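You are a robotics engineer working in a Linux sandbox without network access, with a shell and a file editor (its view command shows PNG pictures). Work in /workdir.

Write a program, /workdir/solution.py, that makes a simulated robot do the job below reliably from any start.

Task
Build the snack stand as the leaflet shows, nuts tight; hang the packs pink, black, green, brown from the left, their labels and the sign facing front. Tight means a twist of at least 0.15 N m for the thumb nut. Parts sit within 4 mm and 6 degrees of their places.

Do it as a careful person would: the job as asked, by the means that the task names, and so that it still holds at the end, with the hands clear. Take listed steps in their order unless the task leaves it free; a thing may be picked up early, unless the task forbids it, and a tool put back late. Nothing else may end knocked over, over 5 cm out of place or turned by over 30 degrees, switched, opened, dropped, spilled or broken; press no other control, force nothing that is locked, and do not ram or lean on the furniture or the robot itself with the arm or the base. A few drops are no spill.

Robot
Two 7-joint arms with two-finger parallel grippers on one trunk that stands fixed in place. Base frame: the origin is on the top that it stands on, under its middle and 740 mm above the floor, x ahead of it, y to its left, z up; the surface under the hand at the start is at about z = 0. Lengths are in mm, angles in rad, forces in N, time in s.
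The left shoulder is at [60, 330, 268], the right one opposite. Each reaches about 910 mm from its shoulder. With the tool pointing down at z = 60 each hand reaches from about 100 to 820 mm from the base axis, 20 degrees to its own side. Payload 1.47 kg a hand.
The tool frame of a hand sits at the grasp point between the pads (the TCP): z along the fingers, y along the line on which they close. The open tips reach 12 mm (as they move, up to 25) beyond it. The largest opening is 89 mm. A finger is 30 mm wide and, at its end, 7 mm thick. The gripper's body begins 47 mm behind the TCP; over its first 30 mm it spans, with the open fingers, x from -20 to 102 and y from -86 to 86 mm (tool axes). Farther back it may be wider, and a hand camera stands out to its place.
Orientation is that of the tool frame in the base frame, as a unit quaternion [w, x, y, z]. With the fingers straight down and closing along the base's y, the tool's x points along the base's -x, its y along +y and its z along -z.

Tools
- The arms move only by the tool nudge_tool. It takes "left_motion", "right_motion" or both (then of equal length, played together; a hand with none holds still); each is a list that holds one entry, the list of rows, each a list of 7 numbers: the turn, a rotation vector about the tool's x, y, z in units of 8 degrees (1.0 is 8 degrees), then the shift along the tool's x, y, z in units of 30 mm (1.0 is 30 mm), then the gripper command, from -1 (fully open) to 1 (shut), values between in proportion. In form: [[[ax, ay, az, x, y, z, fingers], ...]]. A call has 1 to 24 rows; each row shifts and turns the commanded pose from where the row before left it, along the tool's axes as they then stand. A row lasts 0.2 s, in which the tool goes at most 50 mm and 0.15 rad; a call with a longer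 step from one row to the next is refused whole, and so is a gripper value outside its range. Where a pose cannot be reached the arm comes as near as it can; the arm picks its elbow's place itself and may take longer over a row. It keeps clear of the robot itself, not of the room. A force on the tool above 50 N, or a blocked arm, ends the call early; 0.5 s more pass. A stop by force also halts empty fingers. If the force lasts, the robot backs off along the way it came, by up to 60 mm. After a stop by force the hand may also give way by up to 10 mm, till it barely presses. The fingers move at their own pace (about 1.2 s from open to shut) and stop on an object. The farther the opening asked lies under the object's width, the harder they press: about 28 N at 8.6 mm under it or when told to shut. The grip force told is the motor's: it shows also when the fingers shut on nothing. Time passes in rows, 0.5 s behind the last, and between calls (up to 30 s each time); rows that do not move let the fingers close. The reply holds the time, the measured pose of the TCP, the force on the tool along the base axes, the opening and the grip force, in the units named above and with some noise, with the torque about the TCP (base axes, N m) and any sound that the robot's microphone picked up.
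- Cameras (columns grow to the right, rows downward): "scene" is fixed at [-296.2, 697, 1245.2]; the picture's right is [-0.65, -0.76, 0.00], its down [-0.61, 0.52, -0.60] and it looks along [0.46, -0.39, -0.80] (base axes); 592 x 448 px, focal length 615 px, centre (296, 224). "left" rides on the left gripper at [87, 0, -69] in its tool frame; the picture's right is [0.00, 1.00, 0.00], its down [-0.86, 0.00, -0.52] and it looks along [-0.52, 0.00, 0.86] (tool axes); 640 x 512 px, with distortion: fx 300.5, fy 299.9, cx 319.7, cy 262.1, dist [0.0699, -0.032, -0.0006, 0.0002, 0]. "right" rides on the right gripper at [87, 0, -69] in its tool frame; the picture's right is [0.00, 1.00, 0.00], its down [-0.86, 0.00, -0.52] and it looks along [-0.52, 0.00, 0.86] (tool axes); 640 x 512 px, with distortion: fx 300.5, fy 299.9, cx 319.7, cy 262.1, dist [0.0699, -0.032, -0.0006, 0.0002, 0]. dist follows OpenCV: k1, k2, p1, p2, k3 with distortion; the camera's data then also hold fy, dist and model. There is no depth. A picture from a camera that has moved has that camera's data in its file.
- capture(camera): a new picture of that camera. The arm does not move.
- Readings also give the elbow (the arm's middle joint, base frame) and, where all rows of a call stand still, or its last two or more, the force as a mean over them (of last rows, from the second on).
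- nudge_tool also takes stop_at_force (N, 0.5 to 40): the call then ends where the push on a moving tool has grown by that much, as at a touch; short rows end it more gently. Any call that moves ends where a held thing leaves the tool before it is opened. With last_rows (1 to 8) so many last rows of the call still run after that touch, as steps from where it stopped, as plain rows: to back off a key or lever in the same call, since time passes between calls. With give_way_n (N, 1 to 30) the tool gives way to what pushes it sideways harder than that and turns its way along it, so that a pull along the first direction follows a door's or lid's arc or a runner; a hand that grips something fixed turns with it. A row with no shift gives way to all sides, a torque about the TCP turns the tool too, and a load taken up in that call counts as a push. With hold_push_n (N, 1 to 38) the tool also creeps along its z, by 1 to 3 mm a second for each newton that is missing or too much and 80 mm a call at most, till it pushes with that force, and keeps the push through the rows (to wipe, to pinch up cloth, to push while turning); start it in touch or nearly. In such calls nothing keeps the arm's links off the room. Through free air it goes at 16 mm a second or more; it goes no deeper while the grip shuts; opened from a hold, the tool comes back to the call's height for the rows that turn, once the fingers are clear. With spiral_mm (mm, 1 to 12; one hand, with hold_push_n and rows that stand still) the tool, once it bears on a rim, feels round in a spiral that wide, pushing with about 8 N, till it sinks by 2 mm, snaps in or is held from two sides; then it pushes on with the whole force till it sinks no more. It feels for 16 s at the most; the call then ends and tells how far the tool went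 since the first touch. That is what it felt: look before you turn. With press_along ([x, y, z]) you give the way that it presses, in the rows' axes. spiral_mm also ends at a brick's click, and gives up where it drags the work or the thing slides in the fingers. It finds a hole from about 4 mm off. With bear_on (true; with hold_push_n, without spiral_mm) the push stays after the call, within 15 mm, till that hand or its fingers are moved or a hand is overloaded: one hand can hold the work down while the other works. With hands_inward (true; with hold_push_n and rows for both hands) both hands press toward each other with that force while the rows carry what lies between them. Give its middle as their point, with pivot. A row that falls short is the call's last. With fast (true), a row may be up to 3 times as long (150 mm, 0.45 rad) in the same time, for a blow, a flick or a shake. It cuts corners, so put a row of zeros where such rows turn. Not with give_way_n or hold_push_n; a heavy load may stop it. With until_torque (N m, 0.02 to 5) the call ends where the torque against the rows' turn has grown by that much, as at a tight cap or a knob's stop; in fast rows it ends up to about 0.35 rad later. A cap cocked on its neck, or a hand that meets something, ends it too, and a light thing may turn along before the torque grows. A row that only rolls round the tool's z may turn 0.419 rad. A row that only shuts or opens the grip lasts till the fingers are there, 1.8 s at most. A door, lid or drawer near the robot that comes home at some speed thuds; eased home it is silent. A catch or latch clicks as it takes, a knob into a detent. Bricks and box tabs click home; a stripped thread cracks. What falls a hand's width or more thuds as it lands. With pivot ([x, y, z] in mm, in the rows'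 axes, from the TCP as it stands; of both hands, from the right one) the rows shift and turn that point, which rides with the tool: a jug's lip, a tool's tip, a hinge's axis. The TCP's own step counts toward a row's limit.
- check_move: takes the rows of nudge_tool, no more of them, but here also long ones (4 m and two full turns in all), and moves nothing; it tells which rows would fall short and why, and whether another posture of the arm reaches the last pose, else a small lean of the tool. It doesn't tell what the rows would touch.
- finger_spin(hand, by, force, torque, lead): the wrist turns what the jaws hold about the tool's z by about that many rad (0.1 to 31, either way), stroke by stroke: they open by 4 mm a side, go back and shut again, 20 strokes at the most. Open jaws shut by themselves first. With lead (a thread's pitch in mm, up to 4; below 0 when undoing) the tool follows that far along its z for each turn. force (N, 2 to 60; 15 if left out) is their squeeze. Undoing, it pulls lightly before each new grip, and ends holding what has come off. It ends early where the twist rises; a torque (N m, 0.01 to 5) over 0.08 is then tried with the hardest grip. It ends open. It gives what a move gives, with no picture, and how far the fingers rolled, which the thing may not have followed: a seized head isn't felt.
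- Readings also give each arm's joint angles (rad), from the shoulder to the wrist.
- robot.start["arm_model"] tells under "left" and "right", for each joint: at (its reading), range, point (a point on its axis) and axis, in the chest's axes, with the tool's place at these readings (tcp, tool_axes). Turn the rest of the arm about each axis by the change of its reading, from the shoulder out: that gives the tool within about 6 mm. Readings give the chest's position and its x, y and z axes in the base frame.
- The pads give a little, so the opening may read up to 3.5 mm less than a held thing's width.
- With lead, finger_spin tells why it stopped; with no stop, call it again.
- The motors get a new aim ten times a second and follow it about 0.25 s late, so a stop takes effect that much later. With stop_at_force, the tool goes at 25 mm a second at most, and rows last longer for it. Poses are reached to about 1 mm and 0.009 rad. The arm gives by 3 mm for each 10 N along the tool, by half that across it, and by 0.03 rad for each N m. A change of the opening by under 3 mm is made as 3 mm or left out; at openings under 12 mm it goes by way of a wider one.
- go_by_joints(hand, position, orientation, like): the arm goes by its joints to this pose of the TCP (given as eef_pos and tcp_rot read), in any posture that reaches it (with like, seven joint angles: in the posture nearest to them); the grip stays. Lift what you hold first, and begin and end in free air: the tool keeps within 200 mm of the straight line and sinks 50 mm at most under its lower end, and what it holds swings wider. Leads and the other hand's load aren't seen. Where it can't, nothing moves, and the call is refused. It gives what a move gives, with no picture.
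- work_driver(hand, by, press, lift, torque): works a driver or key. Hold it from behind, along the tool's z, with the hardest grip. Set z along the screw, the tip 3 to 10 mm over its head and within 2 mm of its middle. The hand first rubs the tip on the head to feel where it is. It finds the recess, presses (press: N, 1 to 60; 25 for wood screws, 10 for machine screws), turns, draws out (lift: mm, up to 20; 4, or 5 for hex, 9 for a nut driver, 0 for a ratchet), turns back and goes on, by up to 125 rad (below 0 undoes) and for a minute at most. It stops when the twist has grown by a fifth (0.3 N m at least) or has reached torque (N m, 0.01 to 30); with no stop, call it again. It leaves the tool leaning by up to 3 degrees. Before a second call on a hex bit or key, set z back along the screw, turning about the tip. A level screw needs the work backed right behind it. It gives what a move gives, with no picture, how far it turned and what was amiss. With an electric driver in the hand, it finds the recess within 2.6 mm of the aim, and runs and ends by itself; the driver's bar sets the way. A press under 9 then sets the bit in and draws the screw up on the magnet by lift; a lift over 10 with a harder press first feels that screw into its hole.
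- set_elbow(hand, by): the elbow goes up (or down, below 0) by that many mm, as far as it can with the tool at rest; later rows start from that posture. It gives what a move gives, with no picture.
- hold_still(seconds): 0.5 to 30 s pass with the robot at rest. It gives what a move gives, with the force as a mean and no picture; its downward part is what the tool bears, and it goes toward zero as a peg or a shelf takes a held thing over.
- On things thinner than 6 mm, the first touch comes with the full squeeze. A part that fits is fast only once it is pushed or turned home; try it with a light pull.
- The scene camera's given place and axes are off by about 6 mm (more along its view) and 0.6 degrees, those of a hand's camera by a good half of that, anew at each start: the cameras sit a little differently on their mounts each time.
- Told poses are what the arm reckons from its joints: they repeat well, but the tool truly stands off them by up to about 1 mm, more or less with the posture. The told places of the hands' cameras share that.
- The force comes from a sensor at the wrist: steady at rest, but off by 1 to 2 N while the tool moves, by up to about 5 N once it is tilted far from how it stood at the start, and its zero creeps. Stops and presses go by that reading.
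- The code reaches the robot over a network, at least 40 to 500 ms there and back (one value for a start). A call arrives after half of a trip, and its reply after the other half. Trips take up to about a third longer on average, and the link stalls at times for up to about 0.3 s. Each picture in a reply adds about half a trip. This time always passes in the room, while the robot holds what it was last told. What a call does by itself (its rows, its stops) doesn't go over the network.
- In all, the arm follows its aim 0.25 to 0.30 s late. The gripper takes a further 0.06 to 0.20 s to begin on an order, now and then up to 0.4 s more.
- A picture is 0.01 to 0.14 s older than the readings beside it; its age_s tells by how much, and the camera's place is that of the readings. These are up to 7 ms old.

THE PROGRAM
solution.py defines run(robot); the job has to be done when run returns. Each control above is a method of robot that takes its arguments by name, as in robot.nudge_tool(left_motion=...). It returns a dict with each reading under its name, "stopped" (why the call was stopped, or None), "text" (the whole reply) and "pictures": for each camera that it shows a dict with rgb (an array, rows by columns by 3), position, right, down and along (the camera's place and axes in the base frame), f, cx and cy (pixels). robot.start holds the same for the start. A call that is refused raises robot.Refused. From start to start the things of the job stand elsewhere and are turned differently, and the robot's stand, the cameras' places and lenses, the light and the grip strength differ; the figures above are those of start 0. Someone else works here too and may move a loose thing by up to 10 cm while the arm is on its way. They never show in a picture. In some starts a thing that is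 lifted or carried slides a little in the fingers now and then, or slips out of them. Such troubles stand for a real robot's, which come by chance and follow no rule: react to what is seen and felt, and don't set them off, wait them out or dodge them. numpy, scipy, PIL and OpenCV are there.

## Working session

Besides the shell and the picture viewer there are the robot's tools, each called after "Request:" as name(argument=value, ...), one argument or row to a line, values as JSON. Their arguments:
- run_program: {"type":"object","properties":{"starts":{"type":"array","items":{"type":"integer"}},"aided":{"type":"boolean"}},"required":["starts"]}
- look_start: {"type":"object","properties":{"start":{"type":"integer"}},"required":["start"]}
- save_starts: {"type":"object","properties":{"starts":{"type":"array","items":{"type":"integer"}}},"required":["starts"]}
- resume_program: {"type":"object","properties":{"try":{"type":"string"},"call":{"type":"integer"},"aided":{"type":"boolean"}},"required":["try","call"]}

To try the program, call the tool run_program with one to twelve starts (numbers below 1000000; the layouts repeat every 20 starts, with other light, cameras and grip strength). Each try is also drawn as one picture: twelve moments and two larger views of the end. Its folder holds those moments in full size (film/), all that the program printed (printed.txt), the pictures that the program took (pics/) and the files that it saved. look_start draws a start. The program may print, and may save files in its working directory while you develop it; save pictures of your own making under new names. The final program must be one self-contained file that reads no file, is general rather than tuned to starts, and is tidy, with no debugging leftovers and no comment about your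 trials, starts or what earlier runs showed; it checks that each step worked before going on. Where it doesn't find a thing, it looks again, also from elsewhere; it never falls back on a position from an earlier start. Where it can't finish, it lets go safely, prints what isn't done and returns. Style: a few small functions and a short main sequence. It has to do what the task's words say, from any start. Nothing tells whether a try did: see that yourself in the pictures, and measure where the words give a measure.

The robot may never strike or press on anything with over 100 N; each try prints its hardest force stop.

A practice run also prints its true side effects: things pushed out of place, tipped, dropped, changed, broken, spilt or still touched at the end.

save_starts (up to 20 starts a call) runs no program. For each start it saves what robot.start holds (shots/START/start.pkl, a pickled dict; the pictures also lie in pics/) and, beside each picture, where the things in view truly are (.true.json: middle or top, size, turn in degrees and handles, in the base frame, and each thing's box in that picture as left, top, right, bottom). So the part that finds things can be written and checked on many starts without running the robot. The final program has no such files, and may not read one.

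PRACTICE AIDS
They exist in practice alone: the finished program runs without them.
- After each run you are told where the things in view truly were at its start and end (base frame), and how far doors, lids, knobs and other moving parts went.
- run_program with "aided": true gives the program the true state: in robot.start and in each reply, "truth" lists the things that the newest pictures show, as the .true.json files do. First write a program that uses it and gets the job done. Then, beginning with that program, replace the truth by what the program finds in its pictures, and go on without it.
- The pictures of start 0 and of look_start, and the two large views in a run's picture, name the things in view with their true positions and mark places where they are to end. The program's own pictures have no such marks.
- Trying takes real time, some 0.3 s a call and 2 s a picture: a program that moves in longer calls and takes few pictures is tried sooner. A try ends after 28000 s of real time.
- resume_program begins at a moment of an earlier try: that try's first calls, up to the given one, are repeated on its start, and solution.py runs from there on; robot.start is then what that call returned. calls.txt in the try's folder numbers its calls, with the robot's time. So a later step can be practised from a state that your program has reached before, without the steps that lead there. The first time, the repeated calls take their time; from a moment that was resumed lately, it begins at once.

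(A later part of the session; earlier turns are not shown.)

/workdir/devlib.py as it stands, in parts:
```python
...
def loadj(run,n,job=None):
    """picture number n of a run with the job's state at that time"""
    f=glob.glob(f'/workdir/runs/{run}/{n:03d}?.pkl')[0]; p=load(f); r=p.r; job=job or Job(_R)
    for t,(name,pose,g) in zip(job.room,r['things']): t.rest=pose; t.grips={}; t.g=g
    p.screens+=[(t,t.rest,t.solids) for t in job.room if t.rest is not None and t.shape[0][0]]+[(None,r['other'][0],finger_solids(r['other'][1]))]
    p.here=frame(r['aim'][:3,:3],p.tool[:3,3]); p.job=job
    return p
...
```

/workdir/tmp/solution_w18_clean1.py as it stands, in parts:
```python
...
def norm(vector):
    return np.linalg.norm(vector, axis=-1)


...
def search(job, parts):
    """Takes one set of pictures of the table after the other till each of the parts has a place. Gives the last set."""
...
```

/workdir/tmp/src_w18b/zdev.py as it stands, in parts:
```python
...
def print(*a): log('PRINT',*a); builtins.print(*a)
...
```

View /workdir/runs/059_start306/film.png

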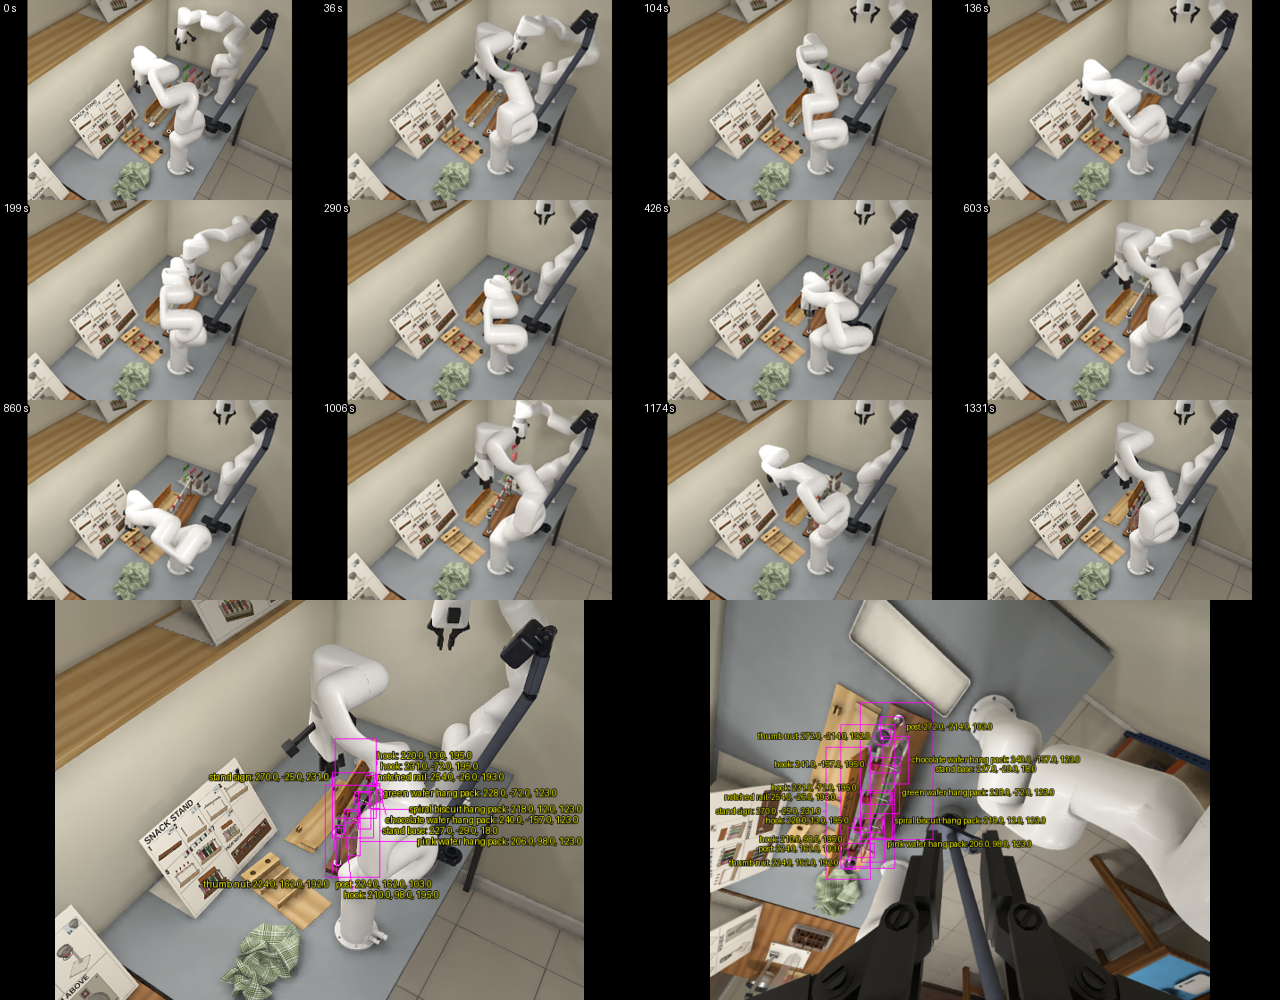

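```bash
cd /workdir && ls runs/059_start306/pics | tail -8; cat > tmp/t6.py <<'EOF'
import numpy as np
D={303:((286,-51,-88),[(300,139),(315,-240)],(314,-51),(331,-51),[(281,77),(284,-8),(287,-94),(291,-181)],[(278,77),(281,-8),(285,-95),(289,-181)]),
304:((282,-69,-97),[(325,117),(282,-260)],(310,-72),(326,-75),[(297,59),(286,-26),(276,-111),(266,-197)],[(295,60),(284,-25),(274,-110),(265,-197)]),
305:((228,23,-88),[(244,213),(255,-167)],(255,23),(272,23),[(223,151),(226,65),(228,-20),(230,-106)],[(221,151),(223,66),(225,-20),(227,-106)]),
306:((227,-29,-83),[(224,162),(272,-214)],(254,-26),(270,-25),[(210,98),(220,13),(231,-72),(241,-157)],[(206,98),(218,12),(228,-72),(240,-157)]),
307:((242,-12,-94),[(276,175),(252,-203)],(270,-14),(287,-16),[(250,117),(245,31),(239,-55),(233,-141)],[(248,117),(242,31),(236,-55),(231,-141)]),
308:((243,-132,-92),[(271,58),(259,-322)],(271,-133),(288,-134),[(247,-2),(244,-89),(241,-175),(238,-261)],[(243,-2),(240,-89),(237,-175),(236,-261)]),
309:((244,-26,-91),[(269,163),(263,-216)],(271,-27),(288,-27),[(245,103),(244,17),(242,-69),(240,-155)],[(243,103),(241,17),(240,-69),(238,-155)]),
310:((223,10,-94),[(258,198),(231,-181)],(251,7),(268,5),[(232,137),(226,53),(220,-34),(214,-119)],[(230,138),(223,53),(218,-33),(213,-118)]),
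311:((221,-70,-91),[(246,119),(239,-260)],(248,-72),(265,-73),[(223,57),(221,-27),(219,-114),(217,-200)],[(221,58),(217,-27),(216,-114),(214,-200)]),
312:((305,-8,-90),[(327,182),(328,-198)],(333,-9),(349,-9),[(305,120),(304,35),(304,-51),(304,-137)],[(301,120),(301,35),(302,-51),(303,-137)]),
313:((240,5,-93),[(273,193),(250,-186)],(268,3),(285,2),[(247,134),(242,48),(237,-39),(232,-124)],[(246,134),(241,48),(235,-39),(230,-124)]),
314:((249,-86,93),[(238,-276),(216,102)],(221,-88),(205,-90),[(257,-216),(252,-130),(247,-43),(243,42)],[(260,-216),(255,-129),(249,-43),(244,43)])}
R=[]
for k,((x,y,t),posts,rail,sign,hooks,packs) in D.items():
    a=np.radians(t+90); M=np.array([[np.cos(a),np.sin(a)],[-np.sin(a),np.cos(a)]]); P=(np.array([*posts,rail,sign,*hooks,*packs],float)-(x,y))@M.T; R.append(P)
R=np.array(R); print(np.median(R,0).round(1).tolist()); print(np.linalg.norm(R-np.median(R,0),axis=2).max(1).round(1))
EOF
python tmp/t6.py; cat > tmp/t5.py <<'EOF'
import cv2,glob,numpy as np
ims=[]
for d in sorted(glob.glob('/workdir/runs/059_start*')):
    fs=sorted(glob.glob(d+'/pics/*.png'))
    im=cv2.resize(cv2.imread(fs[-2])[::-1,::-1],(400,320),interpolation=cv2.INTER_AREA); cv2.putText(im,d[-3:],(4,20),0,0.7,(0,255,255),2); ims.append(im)
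cv2.imwrite('/workdir/tmp/a.png',np.vstack([np.hstack(ims[k:k+4]) for k in (0,4,8)]))
EOF
python tmp/t5.py
```

```text
596_left.json
596_left.png
597_right.json
597_right.png
608_left.json
608_left.png
609_right.json
609_right.png
[[21.5, 189.4], [22.3, -189.7], [28.0, -0.5], [44.3, -0.9], [-0.5, 128.5], [-0.6, 43.0], [-0.8, -43.0], [-0.9, -129.1], [-3.1, 128.8], [-3.6, 43.0], [-3.0, -43.1], [-2.2, -129.1]]
[1.7 1.6 3.3 2.2 1.  1.8 1.5 1.4 2.7 1.2 2.4 2.6]
```

View /workdir/tmp/a.png

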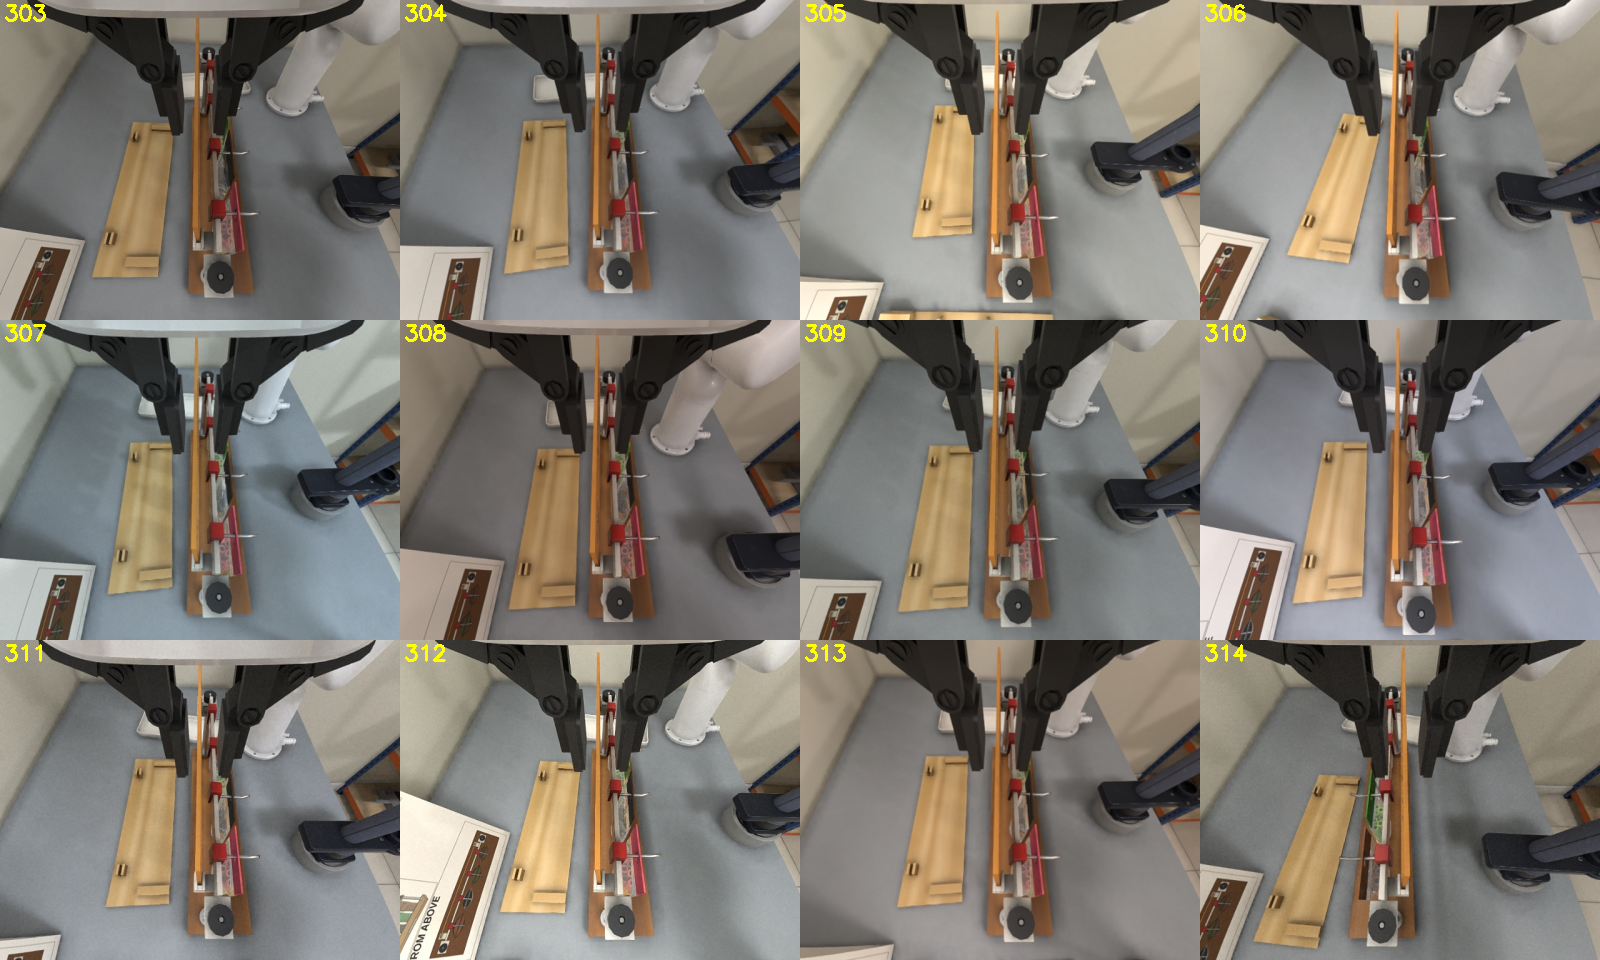

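```bash
cd /workdir && sed -n 272,286p runs/058_start111/log.txt | sed -E 's/\[ +/[/g; s/ +\]/]/g; s/ +/ /g' | cut -c1-210; cat > tmp/t7.py <<'EOF'
from devlib import *
import re
run='058_start111'; L=open(f'runs/{run}/log.txt').read().split('\n')
for l in L[246:316]:
    if m:=re.search(r'#(\d+) picture',l):
        p=loadj(run,int(m.group(1))); T=p.r['truth']; T=T['things'] if isinstance(T,dict) else T
        print(m.group(1),[(t['centre'],t.get('yaw')) for t in T if 'nut' in t['name'] and t['centre'][1]>0])
EOF
./py tmp/t7.py; grep -c "missed" runs/05[3-9]*/printed.txt | grep -v ":0"
```

```text
 * plan left seat 0 25.6 [187.4 278.1 34.7] y-75.8 z[-0.124 0.36] [246.6 126.3 221.6] y98.8 z[0.057 -0.401]
 #169 l nudge1 t380.6 p[184.6 205.7 205.] y89.9 z[-0.002 0.404] w35.2/0 F[1. -0.4 0.] M[0.05 0.16 0.03] 
 #170 l go_by t381.8 p[184.1 205.9 265.] y90.0 z[-0.003 0.401] w35.2/0 F[0.8 -0.2 -0.6] M[0.05 0.12 0.02] [1. -0.8 0.1 2.6 -0.2 1.7 -0.5] 
 #171 l go_by t383.9 p[187.4 277.6 97.5] y104.4 z[-0.121 0.361] w35.2/0 F[0.7 -0.5 0.2] M[0.05 0.12 0.02] [1.6 -1.3 -1. 3. -0.9 1.7 0.2] 
 #172 picture 172l
 * thumb nut check [186. 281.5 4.6] y45.0 z[0.017 0.033] 0.81 [-1.022 -2.691 -0.085 -0.052 -0.274 0.096]
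 #173 l nudge8 t386.4 p[188.4 275.5 59.7] y104.4 z[-0.121 0.361] w35.2/0 F[0.8 -0.3 0.1] M[0.03 0.12 0.02] {'stop_at_force': 6} 
 #174 l nudge9 t388.8 p[189. 275. 33.9] y104.3 z[-0.12 0.361] w35.2/0 F[1.1 -0.1 -0.1] M[0.01 0.17 0.04] {'stop_at_force': 6} 
 #175 l nudge1 t390.3 p[189. 275. 33.9] y104.3 z[-0.118 0.361] w0.0/22 F[1. -0.2 0.1] M[0.01 0.16 0.04] 
 #176 l nudge1 t391.7 p[189. 275. 33.9] y104.3 z[-0.118 0.361] w36.0/0 F[1.2 -0.1 0.] M[0.01 0.19 0.05] 
 #177 l nudge6 t393.6 p[188.1 274.8 96.9] y104.5 z[-0.118 0.361] w36.0/0 F[0.9 -0.4 -0.1] M[0.04 0.14 0.02] 
PRINT thumb nut: the thumb nut was missed
 #178 l nudge12 t396.6 p[188.5 274.9 156.4] y104.5 z[-0.118 0.361] w36.0/0 F[0.9 0. -0.3] M[0.01 0.16 0.03] {'stop_at_force': 10} 
 #179 l go_by t399.5 p[160. 329.8 600.1] y-120.1 z[0.002 0.004] w36.0/0 F[0.7 0.2 0.1] M[-0.04 0.13 -0.01] [-0. -0.6 0. 1.3 0. 2.4 1.] 
 #180 l nudge1 t401.4 p[160. 329.9 599.9] y-120.1 z[0.002 0.001] w88.3/0 F[0.9 0.5 0.1] M[-0.08 0.14 -0.01] 
160 []
162 []
165 []
167 []
172 []
182 []
184 []
186 []
197 []
200 []
202 []
runs/053_start284/printed.txt:1
runs/053_start287/printed.txt:1
runs/055_start293/printed.txt:1
runs/056_start112/printed.txt:1
runs/056_start115/printed.txt:1
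runs/057_start101/printed.txt:1
runs/057_start102/printed.txt:2
runs/057_start105/printed.txt:3
runs/057_start109/printed.txt:1
runs/057_start114/printed.txt:2
runs/058_start111/printed.txt:1
runs/059_start308/printed.txt:1
runs/059_start313/printed.txt:1
```

Request:
run_program(
  starts=[315,316,317,338,319,320,321,322],
)

```text
start 315: the program ran to its end; ended at 1241 s after 521 calls; force stops 0; side effects: none; picture: runs/060_start315/film.png
truly, at the start (base frame, mm): stand base middle [249.0, -17.0, 18.0], turned -91.0 degrees; post middle [412.0, 357.0, 101.0], turned -90.0 degrees; post middle [412.0, 293.0, 101.0], turned -90.0 degrees; notched rail middle [379.0, 9.0, 29.0], turned -91.0 degrees; stand sign middle [436.0, 8.0, 50.0], turned -91.0 degrees; hook middle [249.0, 357.0, 27.0], turned -90.0 degrees; pink wafer hang pack middle [334.0, -331.0, 77.0], turned -84.0 degrees; hook middle [355.0, 251.0, 16.0], turned 111.0 degrees; spiral biscuit hang pack middle [211.0, -343.0, 77.0], turned -84.0 degrees; hook middle [425.0, 415.0, 9.0], turned 157.0 degrees; green wafer hang pack middle [396.0, -324.0, 77.0], turned -84.0 degrees; hook middle [318.0, 351.0, 20.0], turned -179.0 degrees; chocolate wafer hang pack middle [273.0, -337.0, 77.0], turned -84.0 degrees; thumb nut middle [198.0, 397.0, 9.0], turned -14.0 degrees; thumb nut middle [220.0, 282.0, 10.0], turned 139.0 degrees; pouch tray middle [304.0, -334.0, 9.0], turned -84.0 degrees
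truly, at the end (base frame, mm): stand base middle [249.0, -17.0, 18.0], turned -91.0 degrees; post middle [274.0, 172.0, 103.0], turned 179.0 degrees; post middle [268.0, -207.0, 103.0], turned 175.0 degrees; notched rail middle [278.0, -18.0, 193.0], turned -91.0 degrees; stand sign middle [294.0, -19.0, 231.0], turned -91.0 degrees; hook middle [251.0, 110.0, 195.0], turned -91.0 degrees; pink wafer hang pack middle [248.0, 111.0, 123.0], turned -91.0 degrees; hook middle [248.0, -62.0, 195.0], turned -91.0 degrees; spiral biscuit hang pack middle [247.0, 25.0, 123.0], turned -91.0 degrees; hook middle [247.0, -146.0, 195.0], turned -91.0 degrees; green wafer hang pack middle [247.0, -61.0, 123.0], turned -90.0 degrees; hook middle [250.0, 25.0, 195.0], turned -91.0 degrees; chocolate wafer hang pack middle [246.0, -146.0, 123.0], turned -91.0 degrees; thumb nut middle [273.0, 172.0, 192.0], turned 11.0 degrees; thumb nut middle [268.0, -207.0, 192.0], turned -91.0 degrees

start 316: the program ran to its end; ended at 3409 s after 1263 calls; force stops 0; side effects: none; picture: runs/060_start316/film.png
truly, at the start (base frame, mm): stand base middle [299.0, -104.0, 18.0], turned -91.0 degrees; post middle [474.0, 234.0, 101.0], turned -90.0 degrees; post middle [474.0, 170.0, 101.0], turned -90.0 degrees; notched rail middle [435.0, -88.0, 29.0], turned -89.0 degrees; stand sign middle [493.0, -88.0, 50.0], turned -89.0 degrees; hook middle [290.0, 240.0, 20.0], turned -134.0 degrees; pink wafer hang pack middle [384.0, -441.0, 77.0], turned -83.0 degrees; hook middle [311.0, 169.0, 27.0], turned -90.0 degrees; hook middle [386.0, 234.0, 26.0], turned -90.0 degrees; green wafer hang pack middle [446.0, -434.0, 77.0], turned -83.0 degrees; hook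 middle [386.0, 170.0, 26.0], turned -90.0 degrees; chocolate wafer hang pack middle [323.0, -448.0, 77.0], turned -83.0 degrees; thumb nut middle [217.0, 228.0, 8.0], turned -44.0 degrees; thumb nut middle [246.0, 169.0, 10.0], turned -90.0 degrees; leaflet middle [638.0, 118.0, 133.0], turned -91.0 degrees; rail rest middle [457.0, -88.0, 13.0], turned -89.0 degrees
truly, at the end (base frame, mm): stand base middle [299.0, -104.0, 18.0], turned -91.0 degrees; post middle [324.0, 85.0, 103.0], turned 151.0 degrees; post middle [318.0, -295.0, 103.0], turned -175.0 degrees; notched rail middle [328.0, -106.0, 193.0], turned -91.0 degrees; stand sign middle [493.0, -88.0, 50.0], turned -89.0 degrees; hook middle [699.0, -275.0, 9.0], turned -135.0 degrees; pink wafer hang pack middle [384.0, -441.0, 77.0], turned -83.0 degrees; hook middle [302.0, 24.0, 196.0], turned -91.0 degrees; spiral biscuit hang pack middle [261.0, -456.0, 77.0], turned -83.0 degrees; hook middle [299.0, -148.0, 196.0], turned -92.0 degrees; green wafer hang pack middle [446.0, -434.0, 77.0], turned -83.0 degrees; hook middle [301.0, -62.0, 196.0], turned -91.0 degrees; chocolate wafer hang pack middle [323.0, -448.0, 77.0], turned -83.0 degrees; thumb nut middle [318.0, -295.0, 192.0], turned -26.0 degrees; thumb nut middle [324.0, 85.0, 192.0], turned -1.0 degrees
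post: it slipped from the left hand
post: it slipped from the left hand
hook: stopped (left hand): the held thing left the tool; the commanded pose is now the measured one
hook: it slipped from the left hand
hook: a hook is not to be found
hook: a hook is not to be found
hook: a hook is not to be found
hook: a hook is not to be found
hook: a hook is not to be found
hook: a hook is not to be found
Stopped: the hook could not be fitted. Not done: set_hook (hook), set_pack (pink pack), set_pack (black pack), set_pack (green pack), set_pack (brown pack), set_sign (sign)

start 317: the program ran to its end; ended at 1208 s after 520 calls; force stops 0; side effects: none; picture: runs/060_start317/film.png
truly, at the start (base frame, mm): stand base middle [274.0, -76.0, 18.0], turned -93.0 degrees; post middle [465.0, 300.0, 101.0], turned -91.0 degrees; post middle [464.0, 236.0, 101.0], turned -91.0 degrees; notched rail middle [401.0, -92.0, 29.0], turned 86.0 degrees; stand sign middle [488.0, -58.0, 50.0], turned -91.0 degrees; hook middle [407.0, 215.0, 23.0], turned 178.0 degrees; pink wafer hang pack middle [364.0, -394.0, 77.0], turned -97.0 degrees; hook middle [301.0, 239.0, 27.0], turned -91.0 degrees; spiral biscuit hang pack middle [241.0, -380.0, 77.0], turned -97.0 degrees; hook middle [377.0, 302.0, 26.0], turned -91.0 degrees; green wafer hang pack middle [426.0, -402.0, 77.0], turned -97.0 degrees; hook middle [484.0, 341.0, 16.0], turned 86.0 degrees; chocolate wafer hang pack middle [303.0, -387.0, 77.0], turned -97.0 degrees; thumb nut middle [209.0, 293.0, 8.0], turned 19.0 degrees; thumb nut middle [237.0, 240.0, 10.0], turned -91.0 degrees; pouch tray middle [333.0, -391.0, 9.0], turned -97.0 degrees
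truly, at the end (base frame, mm): stand base middle [274.0, -76.0, 18.0], turned -93.0 degrees; post middle [308.0, 112.0, 103.0], turned -176.0 degrees; post middle [284.0, -267.0, 103.0], turned -177.0 degrees; notched rail middle [301.0, -78.0, 193.0], turned -94.0 degrees; stand sign middle [318.0, -80.0, 231.0], turned -94.0 degrees; hook middle [264.0, -205.0, 195.0], turned -94.0 degrees; pink wafer hang pack middle [279.0, 52.0, 123.0], turned -93.0 degrees; hook middle [281.0, 52.0, 195.0], turned -94.0 degrees; spiral biscuit hang pack middle [273.0, -33.0, 123.0], turned -94.0 degrees; hook middle [270.0, -120.0, 195.0], turned -94.0 degrees; green wafer hang pack middle [268.0, -119.0, 123.0], turned -93.0 degrees; hook middle [276.0, -33.0, 195.0], turned -94.0 degrees; chocolate wafer hang pack middle [263.0, -204.0, 123.0], turned -94.0 degrees; thumb nut middle [284.0, -267.0, 192.0], turned 42.0 degrees; thumb nut middle [307.0, 112.0, 192.0], turned -163.0 degrees

start 338: the program ran to its end; ended at 1188 s after 495 calls; force stops 0; side effects: none; picture: runs/060_start338/film.png
truly, at the start (base frame, mm): stand base middle [234.0, -127.0, 18.0], turned -85.0 degrees; post middle [418.0, 245.0, 101.0], turned -92.0 degrees; post middle [416.0, 181.0, 101.0], turned -92.0 degrees; notched rail middle [369.0, -112.0, 29.0], turned -92.0 degrees; stand sign middle [426.0, -114.0, 50.0], turned -92.0 degrees; hook middle [205.0, 251.0, 20.0], turned -158.0 degrees; pink wafer hang pack middle [308.0, -467.0, 77.0], turned -105.0 degrees; hook middle [253.0, 188.0, 27.0], turned -92.0 degrees; hook middle [331.0, 249.0, 26.0], turned -92.0 degrees; green wafer hang pack middle [368.0, -483.0, 77.0], turned -105.0 degrees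; hook middle [328.0, 185.0, 26.0], turned -92.0 degrees; chocolate wafer hang pack middle [249.0, -452.0, 77.0], turned -105.0 degrees; thumb nut middle [374.0, 290.0, 8.0], turned 25.0 degrees; thumb nut middle [188.0, 191.0, 10.0], turned -92.0 degrees; pouch tray middle [278.0, -459.0, 9.0], turned -105.0 degrees; leaflet middle [579.0, 158.0, 133.0], turned -86.0 degrees
truly, at the end (base frame, mm): stand base middle [234.0, -127.0, 18.0], turned -85.0 degrees; post middle [238.0, 63.0, 103.0], turned 142.0 degrees; post middle [273.0, -314.0, 103.0], turned 150.0 degrees; notched rail middle [262.0, -125.0, 193.0], turned -85.0 degrees; stand sign middle [278.0, -124.0, 231.0], turned -85.0 degrees; hook middle [245.0, -256.0, 195.0], turned -85.0 degrees; pink wafer hang pack middle [218.0, 0.0, 123.0], turned -84.0 degrees; hook middle [237.0, -171.0, 195.0], turned -85.0 degrees; spiral biscuit hang pack middle [226.0, -85.0, 123.0], turned -84.0 degrees; hook middle [221.0, 1.0, 195.0], turned -85.0 degrees; green wafer hang pack middle [234.0, -171.0, 123.0], turned -84.0 degrees; hook middle [229.0, -85.0, 195.0], turned -85.0 degrees; chocolate wafer hang pack middle [242.0, -256.0, 123.0], turned -84.0 degrees; thumb nut middle [273.0, -314.0, 192.0], turned 78.0 degrees; thumb nut middle [237.0, 63.0, 192.0], turned 171.0 degrees

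start 319: the program ran to its end; ended at 1159 s after 517 calls; force stops 0; side effects: none; picture: runs/060_start319/film.png
truly, at the start (base frame, mm): stand base middle [271.0, 58.0, 18.0], turned -91.0 degrees; post middle [465.0, 389.0, 101.0], turned -90.0 degrees; post middle [465.0, 325.0, 101.0], turned -90.0 degrees; notched rail middle [432.0, 44.0, 29.0], turned -90.0 degrees; stand sign middle [489.0, 44.0, 50.0], turned -90.0 degrees; hook middle [291.0, 391.0, 20.0], turned -49.0 degrees; pink wafer hang pack middle [359.0, -289.0, 77.0], turned -82.0 degrees; hook middle [303.0, 324.0, 27.0], turned -90.0 degrees; spiral biscuit hang pack middle [236.0, -305.0, 77.0], turned -82.0 degrees; hook middle [410.0, 415.0, 20.0], turned -115.0 degrees; green wafer hang pack middle [420.0, -281.0, 77.0], turned -82.0 degrees; hook middle [378.0, 324.0, 26.0], turned -90.0 degrees; chocolate wafer hang pack middle [298.0, -297.0, 77.0], turned -82.0 degrees; thumb nut middle [223.0, 419.0, 10.0], turned 134.0 degrees; thumb nut middle [238.0, 324.0, 10.0], turned -90.0 degrees; rail rest middle [453.0, 44.0, 13.0], turned -90.0 degrees
truly, at the end (base frame, mm): stand base middle [271.0, 58.0, 18.0], turned -91.0 degrees; post middle [296.0, 247.0, 103.0], turned -174.0 degrees; post middle [289.0, -132.0, 103.0], turned 178.0 degrees; notched rail middle [299.0, 57.0, 193.0], turned -91.0 degrees; stand sign middle [316.0, 56.0, 231.0], turned -91.0 degrees; hook middle [268.0, -72.0, 195.0], turned -91.0 degrees; pink wafer hang pack middle [270.0, 186.0, 123.0], turned -91.0 degrees; hook middle [271.0, 100.0, 195.0], turned -91.0 degrees; spiral biscuit hang pack middle [269.0, 100.0, 123.0], turned -91.0 degrees; hook middle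 [270.0, 14.0, 195.0], turned -91.0 degrees; green wafer hang pack middle [268.0, 14.0, 123.0], turned -91.0 degrees; hook middle [273.0, 186.0, 195.0], turned -91.0 degrees; chocolate wafer hang pack middle [267.0, -71.0, 123.0], turned -91.0 degrees; thumb nut middle [289.0, -132.0, 192.0], turned 20.0 degrees; thumb nut middle [296.0, 247.0, 192.0], turned -107.0 degrees

start 320: the program ran to its end; ended at 1243 s after 545 calls; force stops 0; side effects: none; picture: runs/060_start320/film.png
truly, at the start (base frame, mm): stand base middle [226.0, -6.0, 18.0], turned -98.0 degrees; post middle [417.0, 370.0, 101.0], turned -93.0 degrees; post middle [414.0, 306.0, 101.0], turned -93.0 degrees; notched rail middle [393.0, -31.0, 29.0], turned -95.0 degrees; stand sign middle [450.0, -36.0, 50.0], turned -95.0 degrees; hook middle [255.0, 378.0, 27.0], turned -93.0 degrees; pink wafer hang pack middle [325.0, -324.0, 77.0], turned -85.0 degrees; hook middle [340.0, 254.0, 30.0], turned -175.0 degrees; spiral biscuit hang pack middle [201.0, -335.0, 77.0], turned -85.0 degrees; hook middle [324.0, 371.0, 20.0], turned -159.0 degrees; green wafer hang pack middle [387.0, -319.0, 77.0], turned -85.0 degrees; hook middle [379.0, 285.0, 20.0], turned 2.0 degrees; chocolate wafer hang pack middle [264.0, -329.0, 77.0], turned -85.0 degrees; thumb nut middle [157.0, 397.0, 6.0], turned 179.0 degrees; thumb nut middle [230.0, 251.0, 6.0], turned -19.0 degrees; rail rest middle [414.0, -33.0, 13.0], turned -95.0 degrees
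truly, at the end (base frame, mm): stand base middle [226.0, -7.0, 18.0], turned -99.0 degrees; post middle [275.0, 178.0, 103.0], turned 166.0 degrees; post middle [219.0, -197.0, 103.0], turned 168.0 degrees; notched rail middle [253.0, -11.0, 193.0], turned -99.0 degrees; stand sign middle [269.0, -14.0, 231.0], turned -99.0 degrees; hook middle [244.0, 121.0, 195.0], turned -99.0 degrees; pink wafer hang pack middle [242.0, 122.0, 123.0], turned -98.0 degrees; hook middle [205.0, -134.0, 195.0], turned -99.0 degrees; spiral biscuit hang pack middle [229.0, 36.0, 123.0], turned -100.0 degrees; hook middle [231.0, 36.0, 195.0], turned -99.0 degrees; green wafer hang pack middle [215.0, -48.0, 123.0], turned -98.0 degrees; hook middle [218.0, -49.0, 195.0], turned -99.0 degrees; chocolate wafer hang pack middle [203.0, -134.0, 123.0], turned -99.0 degrees; thumb nut middle [219.0, -197.0, 192.0], turned 143.0 degrees; thumb nut middle [275.0, 178.0, 192.0], turned -82.0 degrees

start 321: the program ran to its end; ended at 1381 s after 543 calls; force stops 0; side effects: none; picture: runs/060_start321/film.png
truly, at the start (base frame, mm): stand base middle [234.0, -68.0, 18.0], turned -88.0 degrees; post middle [418.0, 322.0, 101.0], turned -86.0 degrees; post middle [422.0, 258.0, 101.0], turned -86.0 degrees; notched rail middle [356.0, -54.0, 29.0], turned 92.0 degrees; stand sign middle [431.0, -30.0, 50.0], turned -86.0 degrees; hook middle [256.0, 312.0, 27.0], turned -86.0 degrees; pink wafer hang pack middle [306.0, -396.0, 77.0], turned -100.0 degrees; hook middle [260.0, 248.0, 27.0], turned -86.0 degrees; spiral biscuit hang pack middle [184.0, -375.0, 77.0], turned -100.0 degrees; hook middle [366.0, 369.0, 30.0], turned 12.0 degrees; green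 wafer hang pack middle [367.0, -406.0, 77.0], turned -100.0 degrees; hook middle [394.0, 174.0, 16.0], turned 9.0 degrees; chocolate wafer hang pack middle [245.0, -386.0, 77.0], turned -100.0 degrees; thumb nut middle [191.0, 308.0, 10.0], turned -86.0 degrees; thumb nut middle [195.0, 244.0, 10.0], turned -86.0 degrees; rail rest middle [395.0, -32.0, 13.0], turned -86.0 degrees
truly, at the end (base frame, mm): stand base middle [234.0, -68.0, 18.0], turned -88.0 degrees; post middle [250.0, 122.0, 103.0], turned -159.0 degrees; post middle [261.0, -257.0, 103.0], turned 175.0 degrees; notched rail middle [262.0, -68.0, 193.0], turned -89.0 degrees; stand sign middle [278.0, -69.0, 231.0], turned -89.0 degrees; hook middle [230.0, 59.0, 195.0], turned -89.0 degrees; pink wafer hang pack middle [227.0, 60.0, 123.0], turned -89.0 degrees; hook middle [232.0, -26.0, 195.0], turned -89.0 degrees; spiral biscuit hang pack middle [229.0, -26.0, 123.0], turned -88.0 degrees; hook middle [234.0, -113.0, 195.0], turned -89.0 degrees; green wafer hang pack middle [231.0, -112.0, 123.0], turned -89.0 degrees; hook middle [236.0, -198.0, 195.0], turned -89.0 degrees; chocolate wafer hang pack middle [234.0, -197.0, 123.0], turned -89.0 degrees; thumb nut middle [250.0, 122.0, 192.0], turned -106.0 degrees; thumb nut middle [261.0, -257.0, 192.0], turned -42.0 degrees

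start 322: the program ran to its end; ended at 1341 s after 530 calls; force stops 0; side effects: none; picture: runs/060_start322/film.png
truly, at the start (base frame, mm): stand base middle [281.0, -133.0, 18.0], turned -88.0 degrees; post middle [463.0, 207.0, 101.0], turned -90.0 degrees; post middle [463.0, 143.0, 101.0], turned -90.0 degrees; notched rail middle [414.0, -183.0, 29.0], turned -95.0 degrees; stand sign middle [472.0, -188.0, 50.0], turned -95.0 degrees; hook middle [415.0, 250.0, 16.0], turned -86.0 degrees; pink wafer hang pack middle [350.0, -496.0, 77.0], turned -88.0 degrees; hook middle [300.0, 143.0, 26.0], turned -90.0 degrees; spiral biscuit hang pack middle [226.0, -500.0, 77.0], turned -88.0 degrees; hook middle [375.0, 142.0, 26.0], turned -89.0 degrees; green wafer hang pack middle [412.0, -494.0, 77.0], turned -88.0 degrees; hook middle [502.0, 127.0, 16.0], turned 158.0 degrees; chocolate wafer hang pack middle [288.0, -498.0, 77.0], turned -88.0 degrees; thumb nut middle [294.0, 180.0, 10.0], turned -90.0 degrees; thumb nut middle [235.0, 143.0, 10.0], turned -90.0 degrees; pouch tray middle [319.0, -497.0, 9.0], turned -88.0 degrees
truly, at the end (base frame, mm): stand base middle [281.0, -133.0, 18.0], turned -88.0 degrees; post middle [296.0, 57.0, 103.0], turned -179.0 degrees; post middle [309.0, -322.0, 103.0], turned 154.0 degrees; notched rail middle [309.0, -133.0, 193.0], turned -88.0 degrees; stand sign middle [325.0, -134.0, 231.0], turned -88.0 degrees; hook middle [281.0, -178.0, 195.0], turned -88.0 degrees; pink wafer hang pack middle [273.0, -5.0, 123.0], turned -88.0 degrees; hook middle [276.0, -5.0, 195.0], turned -88.0 degrees; spiral biscuit hang pack middle [274.0, -91.0, 123.0], turned -88.0 degrees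; hook middle [279.0, -91.0, 195.0], turned -88.0 degrees; green wafer hang pack middle [279.0, -177.0, 123.0], turned -88.0 degrees; hook middle [284.0, -263.0, 195.0], turned -88.0 degrees; chocolate wafer hang pack middle [282.0, -263.0, 123.0], turned -88.0 degrees; thumb nut middle [308.0, -322.0, 192.0], turned -91.0 degrees; thumb nut middle [295.0, 57.0, 192.0], turned 6.0 degrees
```

```bash
cd /workdir; cmp solution.py tmp/solution_w18_clean1.py && echo same; wc -l solution.py; python -m py_compile solution.py && echo compiles; grep -nE "open\(|pickle|truth|imwrite|\.save\(|np\.load" solution.py | head; ls runs/060_start316; tail -60 runs/060_start316/printed.txt
```

```text
same
1822 solution.py
compiles
calls.txt
film
film.png
pics
printed.txt
solution.py
post: it slipped from the left hand
post: it slipped from the left hand
hook: stopped (left hand): the held thing left the tool; the commanded pose is now the measured one
hook: it slipped from the left hand
hook: a hook is not to be found
hook: a hook is not to be found
hook: a hook is not to be found
hook: a hook is not to be found
hook: a hook is not to be found
hook: a hook is not to be found
Stopped: the hook could not be fitted. Not done: set_hook (hook), set_pack (pink pack), set_pack (black pack), set_pack (green pack), set_pack (brown pack), set_sign (sign)
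```

View /workdir/runs/060_start316/film.png

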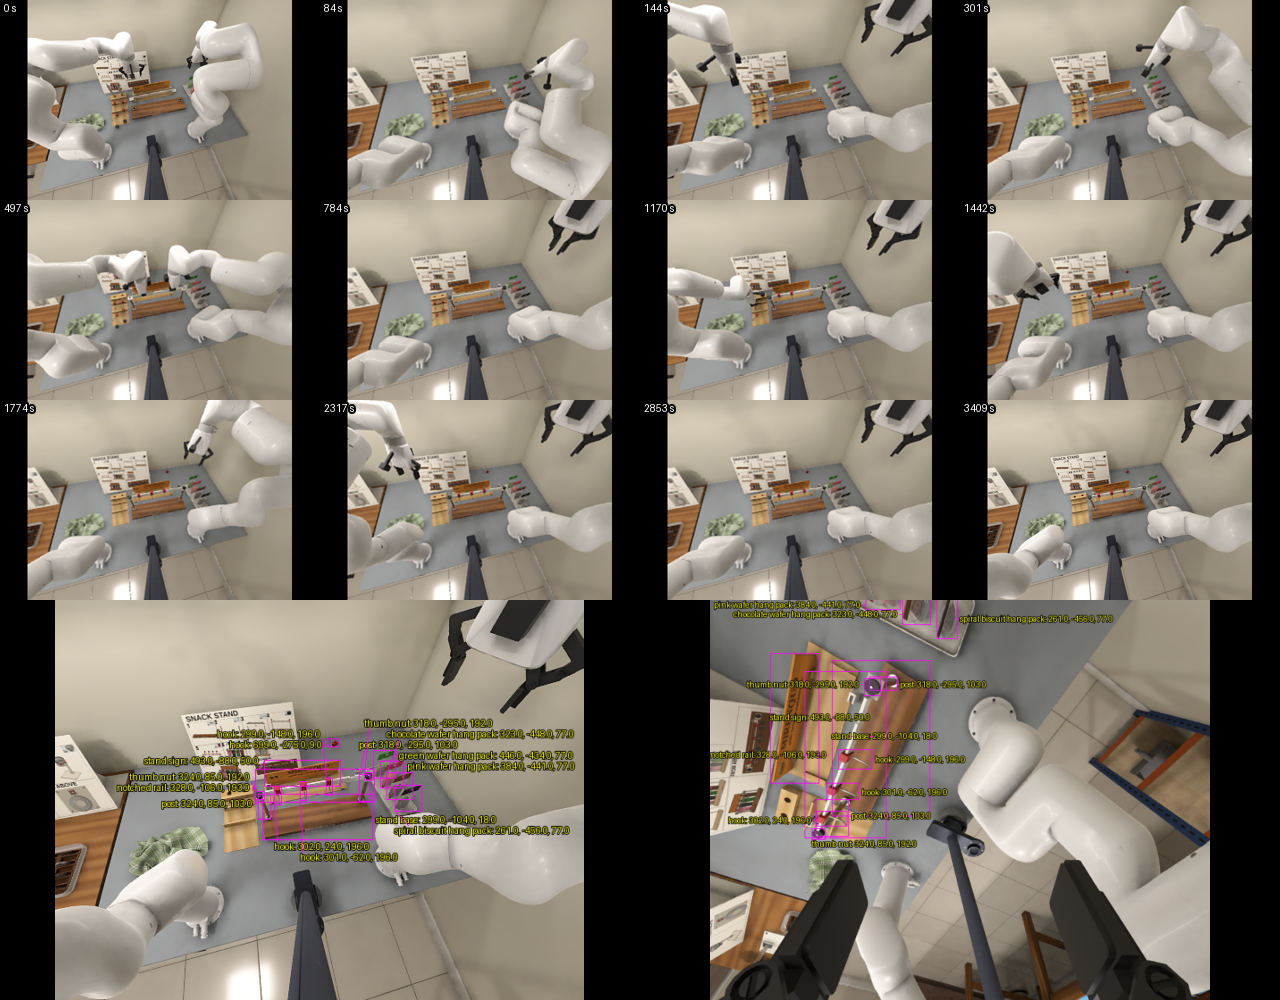

